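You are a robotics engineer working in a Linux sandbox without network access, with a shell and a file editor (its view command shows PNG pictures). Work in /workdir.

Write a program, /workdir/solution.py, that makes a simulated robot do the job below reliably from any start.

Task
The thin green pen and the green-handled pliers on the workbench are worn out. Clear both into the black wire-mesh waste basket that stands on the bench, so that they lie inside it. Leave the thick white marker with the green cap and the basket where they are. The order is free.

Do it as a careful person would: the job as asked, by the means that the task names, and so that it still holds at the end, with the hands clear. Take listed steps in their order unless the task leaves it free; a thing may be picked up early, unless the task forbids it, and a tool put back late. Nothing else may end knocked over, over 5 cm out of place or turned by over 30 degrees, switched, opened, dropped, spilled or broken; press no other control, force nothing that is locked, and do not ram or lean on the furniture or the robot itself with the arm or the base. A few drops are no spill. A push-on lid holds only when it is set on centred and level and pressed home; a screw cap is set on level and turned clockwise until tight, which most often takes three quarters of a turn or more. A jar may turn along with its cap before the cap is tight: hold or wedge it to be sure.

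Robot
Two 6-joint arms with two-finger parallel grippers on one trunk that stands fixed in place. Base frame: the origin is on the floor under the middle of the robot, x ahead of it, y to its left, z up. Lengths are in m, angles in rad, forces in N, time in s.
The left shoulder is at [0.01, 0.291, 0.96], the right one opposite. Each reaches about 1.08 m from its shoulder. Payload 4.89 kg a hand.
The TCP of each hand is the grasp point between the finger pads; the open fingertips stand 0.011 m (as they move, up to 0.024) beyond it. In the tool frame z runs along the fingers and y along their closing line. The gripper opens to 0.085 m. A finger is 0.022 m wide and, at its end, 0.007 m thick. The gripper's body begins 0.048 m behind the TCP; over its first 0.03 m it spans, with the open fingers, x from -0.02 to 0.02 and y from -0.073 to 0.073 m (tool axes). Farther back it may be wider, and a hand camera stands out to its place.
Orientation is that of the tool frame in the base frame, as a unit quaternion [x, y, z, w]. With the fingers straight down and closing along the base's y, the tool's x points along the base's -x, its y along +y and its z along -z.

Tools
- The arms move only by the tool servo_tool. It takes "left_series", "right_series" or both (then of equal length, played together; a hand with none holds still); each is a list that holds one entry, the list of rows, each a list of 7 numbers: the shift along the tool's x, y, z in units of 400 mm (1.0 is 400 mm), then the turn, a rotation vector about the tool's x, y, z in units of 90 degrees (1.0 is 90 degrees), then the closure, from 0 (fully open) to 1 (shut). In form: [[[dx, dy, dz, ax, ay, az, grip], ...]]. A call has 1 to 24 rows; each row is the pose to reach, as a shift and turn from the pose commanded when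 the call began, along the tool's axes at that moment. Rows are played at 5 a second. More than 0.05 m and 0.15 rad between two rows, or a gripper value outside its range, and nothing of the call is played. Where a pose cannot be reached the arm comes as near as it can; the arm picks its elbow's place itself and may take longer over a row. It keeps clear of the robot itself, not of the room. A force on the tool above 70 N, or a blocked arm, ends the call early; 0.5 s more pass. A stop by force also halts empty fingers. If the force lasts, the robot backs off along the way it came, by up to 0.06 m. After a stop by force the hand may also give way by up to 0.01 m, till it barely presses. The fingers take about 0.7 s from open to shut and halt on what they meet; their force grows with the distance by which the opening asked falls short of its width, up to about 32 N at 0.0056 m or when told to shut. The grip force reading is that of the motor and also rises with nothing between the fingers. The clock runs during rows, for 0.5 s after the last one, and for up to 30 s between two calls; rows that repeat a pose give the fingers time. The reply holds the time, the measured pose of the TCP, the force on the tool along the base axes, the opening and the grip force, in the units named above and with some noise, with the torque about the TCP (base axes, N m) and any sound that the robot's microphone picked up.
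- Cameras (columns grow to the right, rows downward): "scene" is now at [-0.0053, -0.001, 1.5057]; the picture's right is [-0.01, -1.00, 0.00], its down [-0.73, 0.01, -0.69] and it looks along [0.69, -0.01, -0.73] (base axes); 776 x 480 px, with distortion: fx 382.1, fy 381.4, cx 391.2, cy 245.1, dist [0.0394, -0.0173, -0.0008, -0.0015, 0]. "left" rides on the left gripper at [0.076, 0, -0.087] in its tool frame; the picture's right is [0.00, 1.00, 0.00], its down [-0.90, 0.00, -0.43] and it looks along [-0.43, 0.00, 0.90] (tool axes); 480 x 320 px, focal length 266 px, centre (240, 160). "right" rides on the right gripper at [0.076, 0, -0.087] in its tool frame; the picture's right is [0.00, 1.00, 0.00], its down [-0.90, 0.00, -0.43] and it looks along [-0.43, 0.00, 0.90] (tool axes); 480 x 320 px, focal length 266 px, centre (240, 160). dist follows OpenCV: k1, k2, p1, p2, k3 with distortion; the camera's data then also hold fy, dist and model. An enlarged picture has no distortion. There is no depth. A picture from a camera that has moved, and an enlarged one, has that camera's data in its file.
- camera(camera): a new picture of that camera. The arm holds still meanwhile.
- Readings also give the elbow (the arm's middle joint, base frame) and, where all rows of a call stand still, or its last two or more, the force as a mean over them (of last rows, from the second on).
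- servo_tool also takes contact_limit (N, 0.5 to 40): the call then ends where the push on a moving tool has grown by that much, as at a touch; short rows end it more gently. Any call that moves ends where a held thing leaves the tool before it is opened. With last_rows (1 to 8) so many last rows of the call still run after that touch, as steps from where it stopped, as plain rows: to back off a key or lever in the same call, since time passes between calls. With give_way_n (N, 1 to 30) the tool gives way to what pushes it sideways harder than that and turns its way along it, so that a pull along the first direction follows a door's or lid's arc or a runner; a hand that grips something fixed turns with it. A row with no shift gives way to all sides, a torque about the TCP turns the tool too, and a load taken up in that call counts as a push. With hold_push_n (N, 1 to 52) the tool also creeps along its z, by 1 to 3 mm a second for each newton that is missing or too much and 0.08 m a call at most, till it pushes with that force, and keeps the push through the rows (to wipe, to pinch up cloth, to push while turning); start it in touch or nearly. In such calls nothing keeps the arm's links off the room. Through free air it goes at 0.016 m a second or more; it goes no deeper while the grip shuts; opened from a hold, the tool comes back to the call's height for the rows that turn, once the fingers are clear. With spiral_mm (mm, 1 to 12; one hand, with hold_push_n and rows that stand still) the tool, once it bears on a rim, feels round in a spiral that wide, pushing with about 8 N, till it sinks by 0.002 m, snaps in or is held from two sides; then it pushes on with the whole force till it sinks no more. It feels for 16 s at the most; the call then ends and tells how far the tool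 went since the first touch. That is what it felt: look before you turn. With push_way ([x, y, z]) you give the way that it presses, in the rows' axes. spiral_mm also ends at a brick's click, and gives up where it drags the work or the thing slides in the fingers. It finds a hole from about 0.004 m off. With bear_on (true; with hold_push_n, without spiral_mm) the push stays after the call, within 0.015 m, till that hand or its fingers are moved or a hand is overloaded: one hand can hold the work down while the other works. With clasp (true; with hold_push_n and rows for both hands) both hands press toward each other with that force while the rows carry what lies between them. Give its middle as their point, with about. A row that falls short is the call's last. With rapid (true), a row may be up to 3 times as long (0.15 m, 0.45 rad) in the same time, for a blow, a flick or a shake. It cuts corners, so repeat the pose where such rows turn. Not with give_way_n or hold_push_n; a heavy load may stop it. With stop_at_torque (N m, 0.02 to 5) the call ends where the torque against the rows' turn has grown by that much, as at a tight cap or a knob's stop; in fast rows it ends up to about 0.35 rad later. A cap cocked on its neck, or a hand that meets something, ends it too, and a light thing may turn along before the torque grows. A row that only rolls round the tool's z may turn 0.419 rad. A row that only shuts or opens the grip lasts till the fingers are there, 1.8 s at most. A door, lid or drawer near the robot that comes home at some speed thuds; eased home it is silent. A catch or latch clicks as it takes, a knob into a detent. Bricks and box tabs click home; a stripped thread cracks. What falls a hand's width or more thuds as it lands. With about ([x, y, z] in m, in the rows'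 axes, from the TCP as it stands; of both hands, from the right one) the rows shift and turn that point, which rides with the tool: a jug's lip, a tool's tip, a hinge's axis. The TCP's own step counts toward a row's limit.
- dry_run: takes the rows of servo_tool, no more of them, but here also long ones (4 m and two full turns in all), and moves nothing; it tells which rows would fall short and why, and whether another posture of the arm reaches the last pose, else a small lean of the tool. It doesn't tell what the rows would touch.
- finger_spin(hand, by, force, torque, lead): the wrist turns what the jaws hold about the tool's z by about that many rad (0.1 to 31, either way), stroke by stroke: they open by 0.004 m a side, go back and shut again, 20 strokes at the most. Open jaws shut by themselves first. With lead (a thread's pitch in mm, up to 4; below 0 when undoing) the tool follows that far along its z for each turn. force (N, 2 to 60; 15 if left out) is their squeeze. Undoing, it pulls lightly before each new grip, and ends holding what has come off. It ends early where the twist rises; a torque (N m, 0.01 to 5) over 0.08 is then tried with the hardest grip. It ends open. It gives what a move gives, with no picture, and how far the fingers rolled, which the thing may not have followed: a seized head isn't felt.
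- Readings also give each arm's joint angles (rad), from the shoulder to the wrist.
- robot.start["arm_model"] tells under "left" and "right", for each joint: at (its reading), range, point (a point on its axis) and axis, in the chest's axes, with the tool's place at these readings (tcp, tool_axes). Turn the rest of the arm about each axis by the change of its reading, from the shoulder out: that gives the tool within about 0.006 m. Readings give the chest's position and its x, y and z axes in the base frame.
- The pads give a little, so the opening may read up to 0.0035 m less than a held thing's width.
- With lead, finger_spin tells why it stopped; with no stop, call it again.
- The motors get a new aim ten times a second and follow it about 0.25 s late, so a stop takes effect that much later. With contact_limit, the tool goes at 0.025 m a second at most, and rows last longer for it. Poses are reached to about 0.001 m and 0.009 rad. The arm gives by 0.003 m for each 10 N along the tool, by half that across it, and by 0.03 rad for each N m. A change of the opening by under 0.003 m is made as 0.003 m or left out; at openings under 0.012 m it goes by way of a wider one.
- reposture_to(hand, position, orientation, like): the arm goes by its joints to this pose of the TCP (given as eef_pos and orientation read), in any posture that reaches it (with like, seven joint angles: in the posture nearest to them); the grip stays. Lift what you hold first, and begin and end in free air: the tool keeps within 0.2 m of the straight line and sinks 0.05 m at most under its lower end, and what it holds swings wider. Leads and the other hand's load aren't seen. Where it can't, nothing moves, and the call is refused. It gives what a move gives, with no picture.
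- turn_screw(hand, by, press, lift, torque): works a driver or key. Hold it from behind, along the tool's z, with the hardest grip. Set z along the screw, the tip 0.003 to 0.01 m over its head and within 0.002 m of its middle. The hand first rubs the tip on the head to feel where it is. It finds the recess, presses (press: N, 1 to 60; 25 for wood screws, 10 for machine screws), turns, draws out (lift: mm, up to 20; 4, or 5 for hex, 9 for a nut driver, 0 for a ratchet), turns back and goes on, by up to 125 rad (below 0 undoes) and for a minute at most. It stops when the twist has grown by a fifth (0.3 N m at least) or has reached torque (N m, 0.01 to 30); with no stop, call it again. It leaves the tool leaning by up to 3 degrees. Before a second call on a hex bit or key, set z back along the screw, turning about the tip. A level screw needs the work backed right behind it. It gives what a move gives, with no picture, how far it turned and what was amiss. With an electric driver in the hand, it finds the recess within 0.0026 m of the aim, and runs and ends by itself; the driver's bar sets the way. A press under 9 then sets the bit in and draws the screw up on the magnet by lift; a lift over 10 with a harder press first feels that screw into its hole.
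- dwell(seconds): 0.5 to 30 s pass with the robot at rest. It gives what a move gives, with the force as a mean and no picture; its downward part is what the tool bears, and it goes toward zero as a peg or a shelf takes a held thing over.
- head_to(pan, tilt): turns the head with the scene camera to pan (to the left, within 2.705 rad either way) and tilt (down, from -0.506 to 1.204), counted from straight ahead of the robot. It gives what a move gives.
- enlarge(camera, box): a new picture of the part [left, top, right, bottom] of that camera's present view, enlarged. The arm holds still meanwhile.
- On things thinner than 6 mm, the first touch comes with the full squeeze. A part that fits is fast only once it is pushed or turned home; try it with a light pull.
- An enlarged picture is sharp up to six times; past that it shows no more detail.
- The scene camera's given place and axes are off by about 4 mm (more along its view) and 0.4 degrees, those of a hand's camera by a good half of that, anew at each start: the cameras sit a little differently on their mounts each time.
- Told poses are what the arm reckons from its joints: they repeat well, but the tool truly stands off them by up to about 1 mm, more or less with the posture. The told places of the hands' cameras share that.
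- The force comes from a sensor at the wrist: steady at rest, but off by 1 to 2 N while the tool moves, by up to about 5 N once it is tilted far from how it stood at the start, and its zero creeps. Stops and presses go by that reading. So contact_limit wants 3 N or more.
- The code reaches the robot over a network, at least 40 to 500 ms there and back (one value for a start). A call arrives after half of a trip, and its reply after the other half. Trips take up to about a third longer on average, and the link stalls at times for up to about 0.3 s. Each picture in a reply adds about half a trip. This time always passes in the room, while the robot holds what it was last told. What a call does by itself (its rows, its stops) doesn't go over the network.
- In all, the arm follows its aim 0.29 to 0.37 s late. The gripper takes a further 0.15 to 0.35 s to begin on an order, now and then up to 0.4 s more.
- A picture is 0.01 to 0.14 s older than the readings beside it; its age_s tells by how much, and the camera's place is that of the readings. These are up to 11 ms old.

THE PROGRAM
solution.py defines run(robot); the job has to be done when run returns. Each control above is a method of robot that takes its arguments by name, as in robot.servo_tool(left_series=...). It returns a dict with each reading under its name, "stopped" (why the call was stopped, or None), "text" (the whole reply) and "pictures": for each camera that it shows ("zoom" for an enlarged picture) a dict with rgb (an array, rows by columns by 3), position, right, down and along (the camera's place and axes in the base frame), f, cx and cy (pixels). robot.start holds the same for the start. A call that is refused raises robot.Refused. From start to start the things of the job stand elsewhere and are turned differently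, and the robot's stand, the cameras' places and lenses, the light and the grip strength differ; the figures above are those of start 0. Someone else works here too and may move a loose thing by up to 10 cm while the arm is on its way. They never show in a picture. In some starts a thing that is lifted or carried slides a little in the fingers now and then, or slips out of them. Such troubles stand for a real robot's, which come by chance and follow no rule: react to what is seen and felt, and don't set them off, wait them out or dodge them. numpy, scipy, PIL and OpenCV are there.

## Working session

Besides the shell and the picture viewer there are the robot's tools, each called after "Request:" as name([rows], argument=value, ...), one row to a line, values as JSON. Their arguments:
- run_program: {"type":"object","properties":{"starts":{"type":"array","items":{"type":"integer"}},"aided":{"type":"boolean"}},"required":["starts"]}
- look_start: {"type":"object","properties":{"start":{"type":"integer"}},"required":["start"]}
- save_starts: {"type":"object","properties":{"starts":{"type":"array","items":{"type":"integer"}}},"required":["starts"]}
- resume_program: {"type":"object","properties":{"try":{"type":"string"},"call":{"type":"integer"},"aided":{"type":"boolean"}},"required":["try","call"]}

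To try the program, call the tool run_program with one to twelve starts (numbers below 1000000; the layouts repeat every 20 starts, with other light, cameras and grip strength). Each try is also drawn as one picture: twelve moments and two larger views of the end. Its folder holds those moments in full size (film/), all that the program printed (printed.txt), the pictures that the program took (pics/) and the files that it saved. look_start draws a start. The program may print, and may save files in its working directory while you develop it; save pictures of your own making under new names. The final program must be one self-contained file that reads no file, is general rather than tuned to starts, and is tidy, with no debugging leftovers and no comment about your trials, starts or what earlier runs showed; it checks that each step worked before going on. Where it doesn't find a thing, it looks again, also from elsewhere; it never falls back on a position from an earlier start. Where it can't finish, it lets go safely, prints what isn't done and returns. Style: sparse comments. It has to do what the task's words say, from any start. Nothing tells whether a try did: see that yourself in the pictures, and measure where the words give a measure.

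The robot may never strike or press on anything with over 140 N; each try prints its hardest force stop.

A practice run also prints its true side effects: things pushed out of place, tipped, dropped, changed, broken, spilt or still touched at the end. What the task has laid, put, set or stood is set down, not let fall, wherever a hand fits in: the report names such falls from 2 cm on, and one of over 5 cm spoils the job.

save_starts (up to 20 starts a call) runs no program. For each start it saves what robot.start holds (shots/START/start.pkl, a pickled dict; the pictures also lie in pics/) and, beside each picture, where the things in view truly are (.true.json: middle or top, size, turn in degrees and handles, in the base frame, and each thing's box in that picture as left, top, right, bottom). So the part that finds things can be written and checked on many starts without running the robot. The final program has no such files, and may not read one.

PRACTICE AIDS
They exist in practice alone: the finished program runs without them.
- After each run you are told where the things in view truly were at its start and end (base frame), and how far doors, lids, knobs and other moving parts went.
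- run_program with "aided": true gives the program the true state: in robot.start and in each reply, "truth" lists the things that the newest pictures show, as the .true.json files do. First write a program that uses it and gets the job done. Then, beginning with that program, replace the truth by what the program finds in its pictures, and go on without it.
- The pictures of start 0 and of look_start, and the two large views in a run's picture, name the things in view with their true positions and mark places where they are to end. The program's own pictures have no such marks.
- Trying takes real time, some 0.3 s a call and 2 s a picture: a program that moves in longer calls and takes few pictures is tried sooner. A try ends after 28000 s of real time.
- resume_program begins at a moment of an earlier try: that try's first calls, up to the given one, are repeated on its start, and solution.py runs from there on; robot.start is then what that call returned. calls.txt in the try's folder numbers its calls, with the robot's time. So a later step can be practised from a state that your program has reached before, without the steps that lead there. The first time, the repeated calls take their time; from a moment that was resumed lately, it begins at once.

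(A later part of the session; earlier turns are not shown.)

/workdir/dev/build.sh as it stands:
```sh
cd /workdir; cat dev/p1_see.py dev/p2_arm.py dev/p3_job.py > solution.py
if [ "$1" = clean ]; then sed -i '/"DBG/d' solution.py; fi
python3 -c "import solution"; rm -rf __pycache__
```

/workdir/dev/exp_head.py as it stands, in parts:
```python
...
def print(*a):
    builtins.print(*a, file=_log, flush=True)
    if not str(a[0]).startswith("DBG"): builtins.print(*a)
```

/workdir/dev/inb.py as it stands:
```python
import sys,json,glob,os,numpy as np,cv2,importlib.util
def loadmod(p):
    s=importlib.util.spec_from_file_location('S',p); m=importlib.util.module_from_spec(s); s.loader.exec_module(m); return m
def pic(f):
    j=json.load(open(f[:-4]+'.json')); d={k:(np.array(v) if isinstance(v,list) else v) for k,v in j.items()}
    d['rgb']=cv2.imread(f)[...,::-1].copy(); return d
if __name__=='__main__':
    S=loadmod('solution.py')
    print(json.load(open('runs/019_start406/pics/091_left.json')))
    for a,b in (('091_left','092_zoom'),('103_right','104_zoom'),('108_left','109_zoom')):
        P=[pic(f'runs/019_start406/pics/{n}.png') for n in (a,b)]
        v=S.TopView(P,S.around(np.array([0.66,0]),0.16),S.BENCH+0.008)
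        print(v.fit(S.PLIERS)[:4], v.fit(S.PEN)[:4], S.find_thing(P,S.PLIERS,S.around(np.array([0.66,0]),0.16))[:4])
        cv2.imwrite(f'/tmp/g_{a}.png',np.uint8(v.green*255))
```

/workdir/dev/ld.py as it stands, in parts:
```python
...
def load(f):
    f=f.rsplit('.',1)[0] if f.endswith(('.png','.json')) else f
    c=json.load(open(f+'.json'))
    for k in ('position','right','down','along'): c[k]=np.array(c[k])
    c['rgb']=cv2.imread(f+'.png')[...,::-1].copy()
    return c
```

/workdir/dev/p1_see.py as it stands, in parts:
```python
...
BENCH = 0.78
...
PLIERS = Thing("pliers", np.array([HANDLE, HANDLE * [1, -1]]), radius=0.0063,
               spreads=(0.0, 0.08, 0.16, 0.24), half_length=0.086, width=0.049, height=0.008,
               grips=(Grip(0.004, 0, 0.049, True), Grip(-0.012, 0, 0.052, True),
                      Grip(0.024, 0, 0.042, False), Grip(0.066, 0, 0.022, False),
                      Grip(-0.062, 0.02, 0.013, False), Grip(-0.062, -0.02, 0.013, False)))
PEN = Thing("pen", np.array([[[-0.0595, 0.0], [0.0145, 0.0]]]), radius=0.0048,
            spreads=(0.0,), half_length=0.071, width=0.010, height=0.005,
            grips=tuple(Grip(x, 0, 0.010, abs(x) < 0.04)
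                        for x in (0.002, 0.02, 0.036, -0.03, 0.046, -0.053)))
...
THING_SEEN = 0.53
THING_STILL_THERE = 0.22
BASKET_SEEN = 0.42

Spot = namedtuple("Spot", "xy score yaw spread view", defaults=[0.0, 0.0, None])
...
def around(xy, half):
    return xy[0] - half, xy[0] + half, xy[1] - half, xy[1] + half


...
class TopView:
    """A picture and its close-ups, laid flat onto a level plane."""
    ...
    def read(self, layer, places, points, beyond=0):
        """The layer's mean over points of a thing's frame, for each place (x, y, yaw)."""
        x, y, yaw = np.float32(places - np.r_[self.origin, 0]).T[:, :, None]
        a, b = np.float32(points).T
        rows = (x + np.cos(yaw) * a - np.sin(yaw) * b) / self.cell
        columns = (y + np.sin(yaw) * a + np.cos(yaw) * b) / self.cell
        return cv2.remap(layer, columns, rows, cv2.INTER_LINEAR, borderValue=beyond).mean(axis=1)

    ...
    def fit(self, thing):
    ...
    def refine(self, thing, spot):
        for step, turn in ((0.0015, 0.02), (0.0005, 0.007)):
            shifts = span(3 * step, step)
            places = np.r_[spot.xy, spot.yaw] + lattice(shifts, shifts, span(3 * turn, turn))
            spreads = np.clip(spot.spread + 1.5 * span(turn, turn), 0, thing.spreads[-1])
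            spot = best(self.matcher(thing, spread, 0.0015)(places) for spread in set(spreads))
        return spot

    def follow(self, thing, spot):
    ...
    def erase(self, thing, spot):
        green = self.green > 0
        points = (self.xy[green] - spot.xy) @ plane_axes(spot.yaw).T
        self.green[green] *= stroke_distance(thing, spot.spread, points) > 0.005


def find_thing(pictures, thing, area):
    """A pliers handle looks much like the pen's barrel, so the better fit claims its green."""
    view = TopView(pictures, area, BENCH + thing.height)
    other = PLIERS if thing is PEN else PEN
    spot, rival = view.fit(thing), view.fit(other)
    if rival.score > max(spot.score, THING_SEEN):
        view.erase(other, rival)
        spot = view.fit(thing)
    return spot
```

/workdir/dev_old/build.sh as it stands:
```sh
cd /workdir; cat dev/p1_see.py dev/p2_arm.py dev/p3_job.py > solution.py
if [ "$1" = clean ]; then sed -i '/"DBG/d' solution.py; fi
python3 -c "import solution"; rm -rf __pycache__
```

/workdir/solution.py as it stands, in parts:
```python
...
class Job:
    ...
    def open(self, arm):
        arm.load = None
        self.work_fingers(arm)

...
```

View /tmp/mc.png

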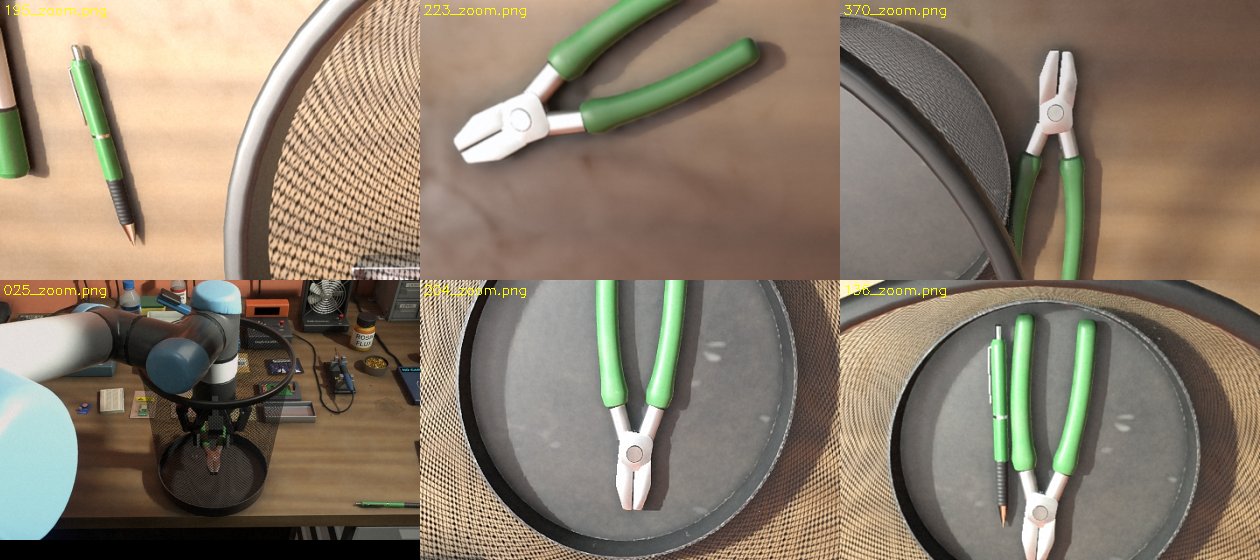

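```bash
cd /workdir && python - <<'EOF'
p='dev/p1_see.py'; s=open(p).read()
a=s.index('def find_thing'); b=s.index('    return spot\n',s.index('view.erase(other'))+len('    return spot\n')
s=s[:a]+'''def find_thing(pictures, thing, area):
    """A pliers handle looks like the pen's barrel, so the pen claims green only by a clear lead."""
    view = TopView(pictures, area, BENCH + thing.height)
    other, lead = (PLIERS, -PEN_LEAD) if thing is PEN else (PEN, PEN_LEAD)
    spot, rival = view.fit(thing), view.fit(other)
    if rival.score > max(spot.score + lead, THING_SEEN):
        view.erase(other, rival)
        spot = view.fit(thing)
    return spot
'''+s[b:]
s=s.replace('BASKET_SEEN = 0.42\n','PEN_LEAD = 0.25\nBASKET_SEEN = 0.42\n')
open(p,'w').write(s)
EOF
sh dev/build.sh clean; diff dev/solution_v019.py solution.py; cat > dev/conf2.py <<'EOF'
import sys,glob,os,pickle,numpy as np,cv2
sys.path.insert(0,'dev')
from inb import loadmod,pic
from multiprocessing import Pool
cv2.setNumThreads(1)
S=loadmod('solution.py'); O=loadmod('dev/solution_v019.py')
def job(r):
    a,b=r[:2]
    P=[pic(a),pic(b)]
    z=P[1]; h,w=z['rgb'].shape[:2]
    ray=z['along']+z['right']*(w/2-z['cx'])/z['f']+z['down']*(h/2-z['cy'])/z['f']
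    c=(z['position']+ray*(S.BENCH-z['position'][2])/ray[2])[:2]
    out=[]
    for n in ('PEN','PLIERS'):
        o=O.find_thing(P,getattr(O,n),S.around(c,0.16)); s=S.find_thing(P,getattr(S,n),S.around(c,0.16))
        if abs(o.score-s.score)>0.02 or np.linalg.norm(o.xy-s.xy)>0.003:
            out.append(f'{b[5:]} {n} old {o.score:.2f} {o.xy.round(3)} new {s.score:.2f} {s.xy.round(3)}')
    return out
R=pickle.load(open('/tmp/conf.pkl','rb'))
R=[r for r in R if max(r[2][1],r[3][1])>0.5 and -0.03<r[3][1]-r[2][1]<0.28]
print(len(R))
with Pool(2) as p:
    L=[l for o in p.map(job,R,2) for l in o]
seen={}
for l in L:
    k=(l.split('/')[0],l.split()[1]); seen[k]=seen.get(k,0)+1
    if seen[k]<=2: print(l)
EOF
OMP_NUM_THREADS=1 OPENBLAS_NUM_THREADS=1 timeout 560 python dev/conf2.py
```

```text
38a39
> PEN_LEAD = 0.25
273c274
<     """A pliers handle looks much like the pen's barrel, so the better fit claims its green."""
---
>     """A pliers handle looks like the pen's barrel, so the pen claims green only by a clear lead."""
275c276
<     other = PLIERS if thing is PEN else PEN
---
>     other, lead = (PLIERS, -PEN_LEAD) if thing is PEN else (PEN, PEN_LEAD)
277c278
<     if rival.score > max(spot.score, THING_SEEN):
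---
>     if rival.score > max(spot.score + lead, THING_SEEN):
100
003_start0/pics/025_zoom.png PEN old 0.66 [ 0.823 -0.014] new 0.24 [0.915 0.114]
003_start0/pics/025_zoom.png PLIERS old 0.18 [ 0.76  -0.022] new 0.58 [ 0.766 -0.032]
006_start1/pics/204_zoom.png PEN old 0.69 [0.762 0.076] new 0.07 [0.949 0.21 ]
006_start1/pics/204_zoom.png PLIERS old 0.20 [0.71 0.06] new 0.67 [0.771 0.06 ]
009_start1/pics/084_zoom.png PEN old 0.73 [0.737 0.08 ] new 0.86 [0.765 0.025]
009_start1/pics/084_zoom.png PLIERS old 0.20 [0.744 0.027] new 0.73 [0.755 0.06 ]
009_start3/pics/136_zoom.png PEN old 0.71 [ 0.687 -0.025] new 0.85 [ 0.7  -0.08]
009_start3/pics/136_zoom.png PLIERS old 0.21 [ 0.683 -0.085] new 0.70 [ 0.703 -0.046]
010_start14/pics/168_zoom.png PLIERS old 0.23 [ 0.725 -0.027] new 0.73 [0.711 0.008]
015_start205/pics/100_zoom.png PEN old 0.78 [0.595 0.392] new 0.08 [0.572 0.42 ]
015_start205/pics/100_zoom.png PLIERS old 0.21 [0.565 0.421] new 0.70 [0.59  0.353]
015_start205/pics/125_zoom.png PEN old 0.79 [0.595 0.392] new 0.08 [0.571 0.421]
015_start205/pics/125_zoom.png PLIERS old 0.21 [0.567 0.418] new 0.69 [0.591 0.353]
017_start304/pics/276_zoom.png PEN old 0.77 [0.741 0.153] new 0.09 [0.783 0.155]
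017_start304/pics/276_zoom.png PLIERS old 0.23 [0.714 0.134] new 0.65 [0.704 0.135]
017_start304/pics/300_zoom.png PEN old 0.77 [0.741 0.153] new 0.09 [0.814 0.139]
017_start304/pics/300_zoom.png PLIERS old 0.24 [0.716 0.134] new 0.66 [0.704 0.135]
019_start406/pics/092_zoom.png PEN old 0.71 [0.618 0.025] new 0.88 [ 0.652 -0.034]
019_start406/pics/092_zoom.png PLIERS old 0.20 [ 0.627 -0.042] new 0.72 [0.66  0.003]
019_start406/pics/104_zoom.png PEN old 0.72 [0.641 0.026] new 0.86 [ 0.653 -0.03 ]
019_start406/pics/104_zoom.png PLIERS old 0.19 [ 0.633 -0.039] new 0.69 [0.66  0.007]
```

```bash
cd /workdir && cp solution.py dev/solution_v020.py && cat dev/exp2.py dev/exp4.py dev/exp_head.py; tail -n 60 runs/017_start304/solution.py | head -5; sh dev/build.sh && cat dev/exp_head.py dev/exp2.py dev/exp4.py >> solution.py; diff <(tail -n 40 solution.py) <(tail -n 40 runs/017_start304/solution.py) && echo same harness
```

```text
_carry = Job.carry
_left = {"left": 2, "right": 2}
def _test_carry(self, arm, thing, grasp):
    if not _left[arm.side]: return _carry(self, arm, thing, grasp)
    _left[arm.side] -= 1
    rng = np.random.default_rng(int(self.readings["time_s"] * 1000))
    self.back_off(arm, 0.055)
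    for z in (self.pose(arm)[2], OVER_RIM):
        self.travel(arm, arm.above(self.basket + [0, BESIDE_BASKET * arm.sign], z))
    r = rng.uniform(0.135, 0.16)
    self.travel(arm, arm.above(self.basket + [0, r * arm.sign]))
    self.open(arm)
    raise Trouble(f"TEST released at r {r:.3f}")
Job.carry = _test_carry

_rel = Arm.plan_release
_once = {"left": 1, "right": 1}
def _test_rel(self, basket):
    if _once[self.side]:
        _once[self.side] = 0
        return None
    return _rel(self, basket)
Arm.plan_release = _test_rel


import builtins
_log = open("dbg.txt", "w")
np.set_printoptions(suppress=True, precision=4, linewidth=200)
def print(*a):
    builtins.print(*a, file=_log, flush=True)
    if not str(a[0]).startswith("DBG"): builtins.print(*a)
                    return True
        return False

    @contextmanager
    def surviving_trouble(self):
same harness
```

Request:
run_program(starts=[304,205,306,309], aided=true)

```text
start 304: the program ran to its end; ended at 600 s after 266 calls; force stops 0; side effects: none; picture: runs/020_start304/film.png
truly, at the start (base frame, m): pen middle [0.684, -0.254, 0.785], turned 50.0 degrees; waste paper basket middle [0.72, 0.0, 0.925], turned -90.0 degrees; pliers middle [0.749, 0.191, 0.788], turned 180.0 degrees
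truly, at the end (base frame, m): pen middle [0.701, -0.029, 0.79], turned 1.0 degrees; waste paper basket middle [0.719, 0.0, 0.925], turned -90.0 degrees; pliers middle [0.704, -0.002, 0.792], turned -178.0 degrees
truly, parts that move: sprung holder jaw slides from 0 (shut) to 10 (open) mm: -0.2 at the start, -0.2 to -0.2 on the way, -0.2 at the end; small carton flap turns from 0 (shut) to 88 (open) degrees: 0 at the start, 0 to 0 on the way, 0 at the end; top drawer unit drawer slides from 0 (shut) to 328 (open) mm: 0 at the start, 0 to 0 on the way, 0 at the end; brass wool slides from 0 (shut) to 8 (open) mm: -0 at the start, -0 to -0 on the way, -0 at the end; flash button slides from 0 (shut) to 2 (open) mm: -0 at the start, -0 to -0 on the way, -0 at the end; test button slides from 0 (shut) to 2 (open) mm: -0 at the start, -0 to -0 on the way, -0 at the end; tester lid turns from 0 (shut) to 95 (open) degrees: -0 at the start, -0 to -0 on the way, -0 at the end; voltage dial turns from 0 (shut) to 270 (open) degrees: 0 at the start, 0 to 0 on the way, 0 at the end
Setback: TEST released at r 0.154
Setback: TEST released at r 0.142
Setback: the hand does not fit into the basket
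Setback: TEST released at r 0.145
Setback: TEST released at r 0.157
Setback: the hand does not fit into the basket
pen: in the basket
pliers: in the basket

start 205: the program ran to its end; ended at 903 s after 371 calls; force stops 0; side effects: none; picture: runs/020_start205/film.png
truly, at the start (base frame, m): pen middle [0.593, -0.304, 0.785], turned 105.0 degrees; waste paper basket middle [0.67, -0.05, 0.925], turned -90.0 degrees; pliers middle [0.582, 0.362, 0.788], turned -66.0 degrees
truly, at the end (base frame, m): pen middle [0.643, -0.072, 0.788], turned -178.0 degrees; waste paper basket middle [0.67, -0.05, 0.925], turned -90.0 degrees; pliers middle [0.672, -0.036, 0.792], turned 0.0 degrees; marker pen middle [0.66, -0.48, 0.789], turned -10.0 degrees
truly, parts that move: sprung holder jaw slides from 0 (shut) to 10 (open) mm: -0.2 at the start, -0.2 to -0.2 on the way, -0.2 at the end; small carton flap turns from 0 (shut) to 88 (open) degrees: 0 at the start, 0 to 0 on the way, 0 at the end; top drawer unit drawer slides from 0 (shut) to 328 (open) mm: 0 at the start, 0 to 0 on the way, 0 at the end; brass wool slides from 0 (shut) to 8 (open) mm: -0 at the start, -0 to -0 on the way, -0 at the end; test button slides from 0 (shut) to 2 (open) mm: -0 at the start, -0 to -0 on the way, -0 at the end; flash button slides from 0 (shut) to 2 (open) mm: -0 at the start, -0 to -0 on the way, -0 at the end; tester lid turns from 0 (shut) to 95 (open) degrees: -0 at the start, -0 to -0 on the way, -0 at the end; voltage dial turns from 0 (shut) to 270 (open) degrees: 0 at the start, 0 to 0 on the way, 0 at the end
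Setback: stopped in row 5 (right hand): the held thing left the tool; the commanded pose is now the measured one
Setback: stopped in row 5 (right hand): the held thing left the tool; the commanded pose is now the measured one
Setback: the hand does not fit into the basket
Setback: stopped in row 13 (left hand): the held thing left the tool; the commanded pose is now the measured one
Setback: stopped in row 6 (left hand): the held thing left the tool; the commanded pose is now the measured one
Setback: stopped in row 7 (left hand): the held thing left the tool; the commanded pose is now the measured one
Setback: the hand does not fit into the basket
Setback: stopped in row 8 (left hand): the held thing left the tool; the commanded pose is now the measured one
Setback: stopped in row 6 (left hand): the held thing left the tool; the commanded pose is now the measured one
Setback: stopped in row 4 (left hand): the held thing left the tool; the commanded pose is now the measured one
Setback: stopped in row 9 (left hand): the held thing left the tool; the commanded pose is now the measured one
pen: in the basket
pliers: in the basket

start 306: the program ran to its end; ended at 846 s after 365 calls; force stops 0; side effects: none; picture: runs/020_start306/film.png
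truly, at the start (base frame, m): pen middle [0.589, -0.205, 0.785], turned 43.0 degrees; waste paper basket middle [0.67, 0.0, 0.925], turned -90.0 degrees; pliers middle [0.661, 0.298, 0.788], turned 52.0 degrees
truly, at the end (base frame, m): pen middle [0.644, -0.039, 0.789], turned 166.0 degrees; waste paper basket middle [0.669, 0.0, 0.925], turned -90.0 degrees; pliers middle [0.662, 0.026, 0.792], turned 3.0 degrees; marker pen middle [0.66, -0.43, 0.789], turned -10.0 degrees
truly, parts that move: sprung holder jaw slides from 0 (shut) to 10 (open) mm: -0.2 at the start, -0.2 to -0.2 on the way, -0.2 at the end; small carton flap turns from 0 (shut) to 88 (open) degrees: 0 at the start, 0 to 0 on the way, 0 at the end; top drawer unit drawer slides from 0 (shut) to 328 (open) mm: 0 at the start, 0 to 0 on the way, 0 at the end; brass wool slides from 0 (shut) to 8 (open) mm: -0 at the start, -0 to -0 on the way, -0 at the end; flash button slides from 0 (shut) to 2 (open) mm: -0 at the start, -0 to -0 on the way, -0 at the end; test button slides from 0 (shut) to 2 (open) mm: -0 at the start, -0 to -0 on the way, -0 at the end; tester lid turns from 0 (shut) to 95 (open) degrees: -0 at the start, -0 to -0 on the way, -0 at the end; tester pressure plate slides from 0 (shut) to 12 (open) mm: -0 at the start, -0 to -0 on the way, -0 at the end
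Setback: stopped in row 5 (right hand): the held thing left the tool; the commanded pose is now the measured one
Setback: TEST released at r 0.150
Setback: the hand does not fit into the basket
Setback: TEST released at r 0.159
Setback: stopped in row 5 (left hand): the held thing left the tool; the commanded pose is now the measured one
Setback: the hand does not fit into the basket
Setback: stopped in row 6 (left hand): the held thing left the tool; the commanded pose is now the measured one
Setback: stopped in row 6 (left hand): the held thing left the tool; the commanded pose is now the measured one
Setback: stopped in row 6 (left hand): the held thing left the tool; the commanded pose is now the measured one
Setback: stopped in row 10 (left hand): the held thing left the tool; the commanded pose is now the measured one
Setback: stopped in row 6 (left hand): the held thing left the tool; the commanded pose is now the measured one
pen: in the basket
pliers: in the basket

start 309: the program ran to its end; ended at 792 s after 332 calls; force stops 0; side effects: none; picture: runs/020_start309/film.png
truly, at the start (base frame, m): pen middle [0.712, -0.224, 0.785], turned -86.0 degrees; waste paper basket middle [0.67, 0.0, 0.925], turned -90.0 degrees; pliers middle [0.645, 0.462, 0.788], turned -153.0 degrees
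truly, at the end (base frame, m): pen middle [0.649, -0.031, 0.789], turned 2.0 degrees; waste paper basket middle [0.669, 0.0, 0.925], turned -90.0 degrees; pliers middle [0.655, 0.021, 0.792], turned -178.0 degrees; marker pen middle [0.66, -0.43, 0.789], turned -10.0 degrees
truly, parts that move: sprung holder jaw slides from 0 (shut) to 10 (open) mm: -0.2 at the start, -0.2 to -0.2 on the way, -0.2 at the end; small carton flap turns from 0 (shut) to 88 (open) degrees: 0 at the start, 0 to 0 on the way, 0 at the end; brass wool slides from 0 (shut) to 8 (open) mm: -0 at the start, -0 to -0 on the way, -0 at the end; tester lid turns from 0 (shut) to 95 (open) degrees: -0 at the start, -0 to -0 on the way, -0 at the end; test button slides from 0 (shut) to 2 (open) mm: -0 at the start, -0 to -0 on the way, -0 at the end; tester pressure plate slides from 0 (shut) to 12 (open) mm: -0 at the start, -0 to -0 on the way, -0 at the end; voltage dial turns from 0 (shut) to 270 (open) degrees: 0 at the start, 0 to 0 on the way, 0 at the end; flash button slides from 0 (shut) to 2 (open) mm: -0 at the start, -0 to -0 on the way, -0 at the end
Setback: TEST released at r 0.139
Setback: the place of the pen has changed
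Setback: TEST released at r 0.150
Setback: the hand does not fit into the basket
Setback: TEST released at r 0.150
Setback: TEST released at r 0.151
Setback: the hand does not fit into the basket
pen: in the basket
pliers: in the basket
```

```bash
cd /workdir && sh dev/build.sh clean; cat dev/slips.py; python dev/slips.py runs/020_start205/dbg.txt runs/020_start306/dbg.txt | cut -c1-220 | head -70; grep -n DBG dev/p3_job.py | cut -c1-220
```

```text
import sys,re,glob,numpy as np
for f in sys.argv[1:]:
    L=[re.sub(r'np\.float\d+|array|[()\[\]\',]|DBG ',' ',l).split() for l in open(f)]
    for i,w in enumerate(L):
        if w[0]=='touch': t0=float(w[2])
        if w[0]=='down': nm=w[1]
        if w[0]=='over': b=np.array(w[1:3],float)
        if w[0]=='Setback:' and 'held' in w:
            a=np.array(L[i+1][1:],float); p=a[1:7] if w[5]=='left' else a[7:13]
            nx=next((x for x in L[i:] if x[0]=='down' and x[1]==nm and float(x[4])>.6),None)
            d=(np.array(nx[2:4],float)-p[:2]).round(3) if nx else None
            print(f.split('/')[1][:12].ljust(12),nm[:3],'dt %.1f'%(a[0]-t0),'z %.2f'%(p[2]-.78),'rel',(p[:2]-b).round(2),'yaw %.1f'%p[3],'->',d,'%.1f'%float(nx[5]) if nx else '')
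020_start205 pen dt 17.6 z 0.39 rel [-0.   -0.16] yaw 0.0 -> [ 0.001 -0.005] -3.1
020_start205 pen dt 7.8 z 0.08 rel [-0.05 -0.18] yaw 0.0 -> [0.048 0.006] -3.0
020_start205 pli dt 12.2 z 0.08 rel [-0.    0.25] yaw -0.0 -> [-0.022  0.028] -0.1
020_start205 pli dt 9.0 z 0.08 rel [-0.02  0.28] yaw -0.1 -> [-0.007  0.003] -0.1
020_start205 pli dt 16.3 z 0.39 rel [0.   0.09] yaw 0.0 -> [-0.05   0.138] 0.0
020_start205 pli dt 13.4 z 0.31 rel [0.   0.29] yaw 0.0 -> [-0.033 -0.071] -0.0
020_start205 pli dt 9.1 z 0.08 rel [-0.03  0.22] yaw -0.0 -> [-0.008 -0.002] -0.0
020_start205 pli dt 10.2 z 0.08 rel [-0.    0.29] yaw 0.0 -> [-0.021 -0.032] 0.1
020_start205 pli dt 13.1 z 0.35 rel [0.   0.29] yaw -0.0 -> [0.023 0.035] 0.8
020_start306 pen dt 13.0 z 0.20 rel [ 0.   -0.25] yaw -0.0 -> [ 0.001 -0.002] 0.0
020_start306 pli dt 10.5 z 0.08 rel [0.   0.25] yaw -0.0 -> [ 0.009 -0.007] 0.1
020_start306 pli dt 8.8 z 0.08 rel [-0.    0.25] yaw 0.0 -> [-0.01  -0.007] 0.0
020_start306 pli dt 9.2 z 0.08 rel [-0.01  0.24] yaw 0.0 -> [-0.003  0.002] 0.0
020_start306 pli dt 8.2 z 0.08 rel [-0.01  0.24] yaw 0.0 -> [-0.003 -0.   ] 0.1
020_start306 pli dt 13.0 z 0.37 rel [0.   0.29] yaw -0.0 -> [-0.07   0.131] -0.2
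020_start306 pli dt 9.0 z 0.08 rel [-0.07  0.42] yaw -0.2 -> [-0.003  0.003] -0.3
44:        print("DBG note", self.readings["time_s"], n) if (n := [l for l in self.readings["text"].split("\n") if ":" not in l]) else 0
148:            print("DBG basket", spots[-1][:2])
158:            print("DBG over", spot[:2])
176:        print("DBG guess", thing.name, guess[:4])
178:        print("DBG fine", find_thing([picture, detail], thing, around(guess.xy, 0.16))[:4]) if xy is self.basket else 0
185:        print("DBG close", found[:4])
186:        print("DBG follow", followed[:4])
203:        print("DBG hint", thing.name, hint[:4])
210:            print("DBG down", thing.name, spot[:4])
232:            print("DBG plan", grasp)
252:        print("DBG touch", round(self.pose(arm)[2] - touch[2], 4), self.readings["time_s"])
258:        print("DBG grip", self.width(arm), (self.pose(arm) - pose).round(4), self.readings[f"{arm.side}_contact_force"])
284:        print("DBG release", release.round(3), to_base(release[None], arm.load[:, :3])[0, :, 2].round(3))
288:        print("DBG low", self.readings["stopped"], self.width(arm), self.readings["time_s"])
321:            print("DBG at", self.readings["time_s"], [self.pose(arm).round(3) for arm in self.arms])
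```

```bash
cd /workdir && sh dev/build.sh clean; cmp solution.py dev/solution_v020.py && echo identical; grep -nE "DBG|truth|open\(\"|TEST|pickle|import os" solution.py; awk 'length>100' solution.py; python -m pyflakes solution.py 2>/dev/null; python -c "import solution; print('imports ok')"
```

```text
identical
imports ok
```

Request:
run_program(starts=[412,413,414,415,416,417,418,419,426,424,425,421])

```text
start 412: the program ran to its end; ended at 225 s after 89 calls; force stops 0; side effects: none; picture: runs/021_start412/film.png
truly, at the start (base frame, m): pen middle [0.667, -0.199, 0.785], turned 51.0 degrees; waste paper basket middle [0.72, 0.05, 0.925], turned -90.0 degrees; pliers middle [0.722, 0.383, 0.788], turned 144.0 degrees
truly, at the end (base frame, m): pen middle [0.697, 0.017, 0.788], turned 3.0 degrees; waste paper basket middle [0.719, 0.05, 0.925], turned -90.0 degrees; pliers middle [0.704, 0.068, 0.792], turned -176.0 degrees
truly, parts that move: sprung holder jaw slides from 0 (shut) to 10 (open) mm: -0.2 at the start, -0.2 to -0.2 on the way, -0.2 at the end; small carton flap turns from 0 (shut) to 88 (open) degrees: 0 at the start, 0 to 0 on the way, 0 at the end; brass wool slides from 0 (shut) to 8 (open) mm: -0 at the start, -0 to -0 on the way, -0 at the end; test button slides from 0 (shut) to 2 (open) mm: -0 at the start, -0 to -0 on the way, -0 at the end; flash button slides from 0 (shut) to 2 (open) mm: -0 at the start, -0 to -0 on the way, -0 at the end; tester lid turns from 0 (shut) to 95 (open) degrees: -0 at the start, -0 to -0 on the way, -0 at the end; tester pressure plate slides from 0 (shut) to 12 (open) mm: -0 at the start, -0 to -0 on the way, -0 at the end; voltage dial turns from 0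 (shut) to 270 (open) degrees: 0 at the start, 0 to 0 on the way, 0 at the end
Setback: lost sight of the pen
pen: in the basket
pliers: in the basket

start 413: the program ran to its end; ended at 238 s after 88 calls; force stops 0; side effects: none; picture: runs/021_start413/film.png
truly, at the start (base frame, m): pen middle [0.82, -0.228, 0.785], turned 136.0 degrees; waste paper basket middle [0.77, 0.0, 0.925], turned -90.0 degrees; pliers middle [0.789, 0.46, 0.788], turned 2.0 degrees
truly, at the end (base frame, m): pen middle [0.758, -0.051, 0.79], turned 164.0 degrees; waste paper basket middle [0.77, 0.0, 0.925], turned -90.0 degrees; pliers middle [0.767, 0.001, 0.792], turned 0.0 degrees
truly, parts that move: sprung holder jaw slides from 0 (shut) to 10 (open) mm: -0.2 at the start, -0.2 to -0.2 on the way, -0.2 at the end; small carton flap turns from 0 (shut) to 88 (open) degrees: 0 at the start, 0 to 0 on the way, 0 at the end; brass wool slides from 0 (shut) to 8 (open) mm: -0 at the start, -0 to -0 on the way, -0 at the end; top drawer unit drawer slides from 0 (shut) to 328 (open) mm: 0 at the start, 0 to 0 on the way, 0 at the end; tester lid turns from 0 (shut) to 95 (open) degrees: -0 at the start, -0 to -0 on the way, -0 at the end; test button slides from 0 (shut) to 2 (open) mm: -0 at the start, -0 to -0 on the way, -0 at the end; tester pressure plate slides from 0 (shut) to 12 (open) mm: -0 at the start, -0 to -0 on the way, -0 at the end; flash button slides from 0 (shut) to 2 (open) mm: -0 at the start, -0 to -0 on the way, -0 at the end
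Setback: the place of the pen has changed
pen: in the basket
pliers: in the basket

start 414: the program ran to its end; ended at 493 s after 190 calls; force stops 0; side effects: none; picture: runs/021_start414/film.png
truly, at the start (base frame, m): pen middle [0.913, -0.388, 0.785], turned -153.0 degrees; waste paper basket middle [0.72, 0.0, 0.925], turned -90.0 degrees; pliers middle [0.791, 0.426, 0.788], turned 104.0 degrees
truly, at the end (base frame, m): pen middle [0.694, -0.025, 0.788], turned -179.0 degrees; waste paper basket middle [0.72, -0.001, 0.925], turned -90.0 degrees; pliers middle [0.712, 0.013, 0.792], turned -1.0 degrees
truly, parts that move: brass wool slides from 0 (shut) to 8 (open) mm: -0 at the start, -0 to -0 on the way, -0 at the end; sprung holder jaw slides from 0 (shut) to 10 (open) mm: -0.2 at the start, -0.2 to -0.2 on the way, -0.2 at the end; enrol button slides from 0 (shut) to 2 (open) mm: -0 at the start, -0 to -0 on the way, -0 at the end; small carton flap turns from 0 (shut) to 88 (open) degrees: 0 at the start, 0 to 0 on the way, 0 at the end; test button slides from 0 (shut) to 2 (open) mm: -0 at the start, -0 to -0 on the way, -0 at the end; tester lid turns from 0 (shut) to 95 (open) degrees: -0 at the start, -0 to -0 on the way, -0 at the end; flash button slides from 0 (shut) to 2 (open) mm: -0 at the start, -0 to -0 on the way, -0 at the end; tester pressure plate slides from 0 (shut) to 12 (open) mm: -0 at the start, -0 to -0 on the way, -0 at the end
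Setback: the place of the pen has changed
Setback: stopped in row 8 (left hand): the held thing left the tool; the commanded pose is now the measured one
Setback: stopped in row 6 (left hand): the held thing left the tool; the commanded pose is now the measured one
Setback: stopped in row 6 (left hand): the held thing left the tool; the commanded pose is now the measured one
Setback: stopped in row 5 (left hand): the held thing left the tool; the commanded pose is now the measured one
pen: in the basket
pliers: in the basket

start 415: the program ran to its end; ended at 192 s after 72 calls; force stops 0; side effects: none; picture: runs/021_start415/film.png
truly, at the start (base frame, m): pen middle [0.725, -0.18, 0.785], turned 82.0 degrees; waste paper basket middle [0.72, 0.05, 0.925], turned -90.0 degrees; pliers middle [0.683, 0.509, 0.788], turned -3.0 degrees
truly, at the end (base frame, m): pen middle [0.699, 0.015, 0.788], turned -1.0 degrees; waste paper basket middle [0.72, 0.05, 0.925], turned -90.0 degrees; pliers middle [0.709, 0.039, 0.792], turned -6.0 degrees
truly, parts that move: sprung holder jaw slides from 0 (shut) to 10 (open) mm: -0.2 at the start, -0.2 to -0.2 on the way, -0.2 at the end; small carton flap turns from 0 (shut) to 88 (open) degrees: 0 at the start, 0 to 0 on the way, 0 at the end; brass wool slides from 0 (shut) to 8 (open) mm: -0 at the start, -0 to -0 on the way, -0 at the end; tester lid turns from 0 (shut) to 95 (open) degrees: -0 at the start, -0 to -0 on the way, -0 at the end; test button slides from 0 (shut) to 2 (open) mm: -0 at the start, -0 to -0 on the way, -0 at the end; flash button slides from 0 (shut) to 2 (open) mm: -0 at the start, -0 to -0 on the way, -0 at the end; tester pressure plate slides from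 0 (shut) to 12 (open) mm: -0 at the start, -0 to -0 on the way, -0 at the end; voltage dial turns from 0 (shut) to 270 (open) degrees: 0 at the start, 0 to 0 on the way, 0 at the end
pen: in the basket
pliers: in the basket

start 416: the program ran to its end; ended at 212 s after 72 calls; force stops 0; side effects: none; picture: runs/021_start416/film.png
truly, at the start (base frame, m): pen middle [0.735, -0.275, 0.785], turned 31.0 degrees; waste paper basket middle [0.72, 0.0, 0.925], turned -90.0 degrees; pliers middle [0.816, 0.371, 0.788], turned 92.0 degrees
truly, at the end (base frame, m): pen middle [0.698, -0.034, 0.788], turned 5.0 degrees; waste paper basket middle [0.72, 0.0, 0.925], turned -90.0 degrees; pliers middle [0.704, 0.008, 0.792], turned -176.0 degrees
truly, parts that move: sprung holder jaw slides from 0 (shut) to 10 (open) mm: -0.2 at the start, -0.2 to -0.2 on the way, -0.2 at the end; brass wool slides from 0 (shut) to 8 (open) mm: -0 at the start, -0 to -0 on the way, -0 at the end; small carton flap turns from 0 (shut) to 88 (open) degrees: 0 at the start, 0 to 0 on the way, 0 at the end; flash button slides from 0 (shut) to 2 (open) mm: -0 at the start, -0 to -0 on the way, -0 at the end; test button slides from 0 (shut) to 2 (open) mm: -0 at the start, -0 to -0 on the way, -0 at the end; tester lid turns from 0 (shut) to 95 (open) degrees: -0 at the start, -0 to -0 on the way, -0 at the end; tester pressure plate slides from 0 (shut) to 12 (open) mm: -0 at the start, -0 to -0 on the way, -0 at the end; voltage dial turns from 0 (shut) to 270 (open) degrees: 0 at the start, 0 to 0 on the way, 0 at the end
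pen: in the basket
pliers: in the basket

start 417: the program ran to its end; ended at 293 s after 123 calls; force stops 0; side effects: none; picture: runs/021_start417/film.png
truly, at the start (base frame, m): pen middle [0.712, -0.377, 0.785], turned -3.0 degrees; waste paper basket middle [0.67, 0.0, 0.925], turned -90.0 degrees; pliers middle [0.713, 0.32, 0.788], turned -34.0 degrees
truly, at the end (base frame, m): pen middle [0.649, -0.03, 0.789], turned 1.0 degrees; waste paper basket middle [0.67, 0.0, 0.925], turned -90.0 degrees; pliers middle [0.662, 0.004, 0.792], turned 2.0 degrees; marker pen middle [0.66, -0.43, 0.789], turned -10.0 degrees
truly, parts that move: sprung holder jaw slides from 0 (shut) to 10 (open) mm: -0.2 at the start, -0.2 to -0.2 on the way, -0.2 at the end; brass wool slides from 0 (shut) to 8 (open) mm: -0 at the start, -0 to -0 on the way, -0 at the end; top drawer unit drawer slides from 0 (shut) to 328 (open) mm: 0 at the start, 0 to 0 on the way, 0 at the end; small carton flap turns from 0 (shut) to 88 (open) degrees: 0 at the start, 0 to 0 on the way, 0 at the end; test button slides from 0 (shut) to 2 (open) mm: -0 at the start, -0 to -0 on the way, -0 at the end; flash button slides from 0 (shut) to 2 (open) mm: -0 at the start, -0 to -0 on the way, -0 at the end; tester lid turns from 0 (shut) to 95 (open) degrees: -0 at the start, -0 to -0 on the way, -0 at the end; tester pressure plate slides from 0 (shut) to 12 (open) mm: -0 at the start, -0 to -0 on the way, -0 at the end
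Setback: stopped in row 7 (left hand): the held thing left the tool; the commanded pose is now the measured one
Setback: stopped in row 6 (left hand): the held thing left the tool; the commanded pose is now the measured one
pen: in the basket
pliers: in the basket

start 418: the program ran to its end; ended at 595 s after 257 calls; force stops 0; side effects: none; picture: runs/021_start418/film.png
truly, at the start (base frame, m): pen middle [0.727, -0.309, 0.785], turned -159.0 degrees; waste paper basket middle [0.72, 0.0, 0.925], turned -90.0 degrees; pliers middle [0.667, 0.471, 0.788], turned -78.0 degrees
truly, at the end (base frame, m): pen middle [0.708, -0.03, 0.789], turned -178.0 degrees; waste paper basket middle [0.72, 0.0, 0.925], turned -90.0 degrees; pliers middle [0.714, 0.011, 0.792], turned -1.0 degrees
truly, parts that move: sprung holder jaw slides from 0 (shut) to 10 (open) mm: -0.2 at the start, -0.2 to -0.2 on the way, -0.2 at the end; brass wool slides from 0 (shut) to 8 (open) mm: -0 at the start, -0 to -0 on the way, -0 at the end; top drawer unit drawer slides from 0 (shut) to 328 (open) mm: 0 at the start, 0 to 0 on the way, 0 at the end; small carton flap turns from 0 (shut) to 88 (open) degrees: 0 at the start, 0 to 0 on the way, 0 at the end; tester lid turns from 0 (shut) to 95 (open) degrees: -0 at the start, -0 to -0 on the way, -0 at the end; test button slides from 0 (shut) to 2 (open) mm: -0 at the start, -0 to -0 on the way, -0 at the end; tester pressure plate slides from 0 (shut) to 12 (open) mm: -0 at the start, -0 to -0 on the way, -0 at the end; voltage dial turns from 0 (shut) to 270 (open) degrees: 0 at the start, 0 to 0 on the way, 0 at the end
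Setback: stopped in row 6 (left hand): the held thing left the tool; the commanded pose is now the measured one
Setback: stopped in row 8 (left hand): the held thing left the tool; the commanded pose is now the measured one
Setback: stopped in row 8 (left hand): the held thing left the tool; the commanded pose is now the measured one
Setback: stopped in row 8 (left hand): the held thing left the tool; the commanded pose is now the measured one
Setback: stopped in row 8 (left hand): the held thing left the tool; the commanded pose is now the measured one
Setback: stopped in row 6 (left hand): the held thing left the tool; the commanded pose is now the measured one
Setback: stopped in row 10 (left hand): the held thing left the tool; the commanded pose is now the measured one
pen: in the basket
pliers: in the basket

start 419: the program ran to its end; ended at 174 s after 72 calls; force stops 0; side effects: none; picture: runs/021_start419/film.png
truly, at the start (base frame, m): pen middle [0.913, -0.377, 0.785], turned -171.0 degrees; waste paper basket middle [0.72, 0.05, 0.925], turned -90.0 degrees; pliers middle [0.663, 0.473, 0.788], turned -79.0 degrees
truly, at the end (base frame, m): pen middle [0.702, 0.023, 0.788], turned 180.0 degrees; waste paper basket middle [0.72, 0.05, 0.925], turned -90.0 degrees; pliers middle [0.711, 0.051, 0.792], turned -1.0 degrees
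truly, parts that move: brass wool slides from 0 (shut) to 8 (open) mm: -0 at the start, -0 to -0 on the way, -0 at the end; enrol button slides from 0 (shut) to 2 (open) mm: -0 at the start, -0 to -0 on the way, -0 at the end; sprung holder jaw slides from 0 (shut) to 10 (open) mm: -0.2 at the start, -0.2 to -0.2 on the way, -0.2 at the end; small carton flap turns from 0 (shut) to 88 (open) degrees: 0 at the start, 0 to 0 on the way, 0 at the end; test button slides from 0 (shut) to 2 (open) mm: -0 at the start, -0 to -0 on the way, -0 at the end; tester lid turns from 0 (shut) to 95 (open) degrees: -0 at the start, -0 to -0 on the way, -0 at the end; flash button slides from 0 (shut) to 2 (open) mm: -0 at the start, -0 to -0 on the way, -0 at the end; tester pressure plate slides from 0 (shut) to 12 (open) mm: -0 at the start, -0 to -0 on the way, -0 at the end
pen: in the basket
pliers: in the basket

start 426: the program ran to its end; ended at 180 s after 72 calls; force stops 0; side effects: none; picture: runs/021_start426/film.png
truly, at the start (base frame, m): pen middle [0.589, -0.205, 0.785], turned 43.0 degrees; waste paper basket middle [0.67, 0.0, 0.925], turned -90.0 degrees; pliers middle [0.661, 0.298, 0.788], turned 52.0 degrees
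truly, at the end (base frame, m): pen middle [0.647, -0.031, 0.789], turned -1.0 degrees; waste paper basket middle [0.67, 0.0, 0.925], turned -90.0 degrees; pliers middle [0.66, 0.0, 0.792], turned 0.0 degrees; marker pen middle [0.66, -0.43, 0.789], turned -10.0 degrees
truly, parts that move: sprung holder jaw slides from 0 (shut) to 10 (open) mm: -0.2 at the start, -0.2 to -0.2 on the way, -0.2 at the end; small carton flap turns from 0 (shut) to 88 (open) degrees: 0 at the start, 0 to 0 on the way, 0 at the end; top drawer unit drawer slides from 0 (shut) to 328 (open) mm: 0 at the start, 0 to 0 on the way, 0 at the end; brass wool slides from 0 (shut) to 8 (open) mm: -0 at the start, -0 to -0 on the way, -0 at the end; flash button slides from 0 (shut) to 2 (open) mm: -0 at the start, -0 to -0 on the way, -0 at the end; test button slides from 0 (shut) to 2 (open) mm: -0 at the start, -0 to -0 on the way, -0 at the end; tester lid turns from 0 (shut) to 95 (open) degrees: -0 at the start, -0 to -0 on the way, -0 at the end; tester pressure plate slides from 0 (shut) to 12 (open) mm: -0 at the start, -0 to -0 on the way, -0 at the end
pen: in the basket
pliers: in the basket

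start 424: the program ran to its end; ended at 184 s after 73 calls; force stops 0; side effects: none; picture: runs/021_start424/film.png
truly, at the start (base frame, m): pen middle [0.684, -0.254, 0.785], turned 50.0 degrees; waste paper basket middle [0.72, 0.0, 0.925], turned -90.0 degrees; pliers middle [0.749, 0.192, 0.788], turned 180.0 degrees
truly, at the end (base frame, m): pen middle [0.698, -0.034, 0.788], turned 2.0 degrees; waste paper basket middle [0.72, 0.0, 0.925], turned -90.0 degrees; pliers middle [0.725, 0.023, 0.792], turned -178.0 degrees
truly, parts that move: sprung holder jaw slides from 0 (shut) to 10 (open) mm: -0.2 at the start, -0.2 to -0.2 on the way, -0.2 at the end; small carton flap turns from 0 (shut) to 88 (open) degrees: 0 at the start, 0 to 0 on the way, 0 at the end; brass wool slides from 0 (shut) to 8 (open) mm: -0 at the start, -0 to -0 on the way, -0 at the end; top drawer unit drawer slides from 0 (shut) to 328 (open) mm: 0 at the start, 0 to 0 on the way, 0 at the end; flash button slides from 0 (shut) to 2 (open) mm: -0 at the start, -0 to -0 on the way, -0 at the end; test button slides from 0 (shut) to 2 (open) mm: -0 at the start, -0 to -0 on the way, -0 at the end; tester lid turns from 0 (shut) to 95 (open) degrees: -0 at the start, -0 to -0 on the way, -0 at the end; voltage dial turns from 0 (shut) to 270 (open) degrees: 0 at the start, 0 to 0 on the way, 0 at the end
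pen: in the basket
pliers: in the basket

start 425: the program ran to its end; ended at 194 s after 72 calls; force stops 0; side effects: none; picture: runs/021_start425/film.png
truly, at the start (base frame, m): pen middle [0.593, -0.304, 0.785], turned 105.0 degrees; waste paper basket middle [0.67, -0.05, 0.925], turned -90.0 degrees; pliers middle [0.582, 0.362, 0.788], turned -66.0 degrees
truly, at the end (base frame, m): pen middle [0.654, -0.077, 0.789], turned 180.0 degrees; waste paper basket middle [0.67, -0.05, 0.925], turned -90.0 degrees; pliers middle [0.676, -0.034, 0.792], turned 1.0 degrees; marker pen middle [0.66, -0.48, 0.789], turned -10.0 degrees
truly, parts that move: sprung holder jaw slides from 0 (shut) to 10 (open) mm: -0.2 at the start, -0.2 to -0.2 on the way, -0.2 at the end; small carton flap turns from 0 (shut) to 88 (open) degrees: 0 at the start, 0 to 0 on the way, 0 at the end; top drawer unit drawer slides from 0 (shut) to 328 (open) mm: 0 at the start, 0 to 0 on the way, 0 at the end; brass wool slides from 0 (shut) to 8 (open) mm: -0 at the start, -0 to -0 on the way, -0 at the end; test button slides from 0 (shut) to 2 (open) mm: -0 at the start, -0 to -0 on the way, -0 at the end; tester lid turns from 0 (shut) to 95 (open) degrees: -0 at the start, -0 to -0 on the way, -0 at the end; flash button slides from 0 (shut) to 2 (open) mm: -0 at the start, -0 to -0 on the way, -0 at the end; tester pressure plate slides from 0 (shut) to 12 (open) mm: -0 at the start, -0 to -0 on the way, -0 at the end
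pen: in the basket
pliers: in the basket

start 421: the program ran to its end; ended at 297 s after 122 calls; force stops 0; side effects: none; picture: runs/021_start421/film.png
truly, at the start (base frame, m): pen middle [0.753, -0.176, 0.785], turned 98.0 degrees; waste paper basket middle [0.77, 0.05, 0.925], turned -90.0 degrees; pliers middle [0.77, 0.424, 0.788], turned -19.0 degrees
truly, at the end (base frame, m): pen middle [0.763, 0.043, 0.789], turned -23.0 degrees; waste paper basket middle [0.77, 0.05, 0.925], turned -90.0 degrees; pliers middle [0.761, 0.05, 0.799], turned -1.0 degrees
truly, parts that move: sprung holder jaw slides from 0 (shut) to 10 (open) mm: -0.2 at the start, -0.2 to -0.2 on the way, -0.2 at the end; small carton flap turns from 0 (shut) to 88 (open) degrees: 0 at the start, 0 to 0 on the way, 0 at the end; brass wool slides from 0 (shut) to 8 (open) mm: -0 at the start, -0 to -0 on the way, -0 at the end; test button slides from 0 (shut) to 2 (open) mm: -0 at the start, -0 to -0 on the way, -0 at the end; flash button slides from 0 (shut) to 2 (open) mm: -0 at the start, -0 to -0 on the way, -0 at the end; tester lid turns from 0 (shut) to 95 (open) degrees: -0 at the start, -0 to -0 on the way, -0 at the end; tester pressure plate slides from 0 (shut) to 12 (open) mm: -0 at the start, -0 to -0 on the way, -0 at the end; voltage dial turns from 0 (shut) to 270 (open) degrees: 0 at the start, 0 to 0 on the way, 0 at the end
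Setback: stopped in row 11 (right hand): the held thing left the tool; the commanded pose is now the measured one
Setback: stopped in row 6 (left hand): the held thing left the tool; the commanded pose is now the measured one
pen: in the basket
pliers: in the basket
```

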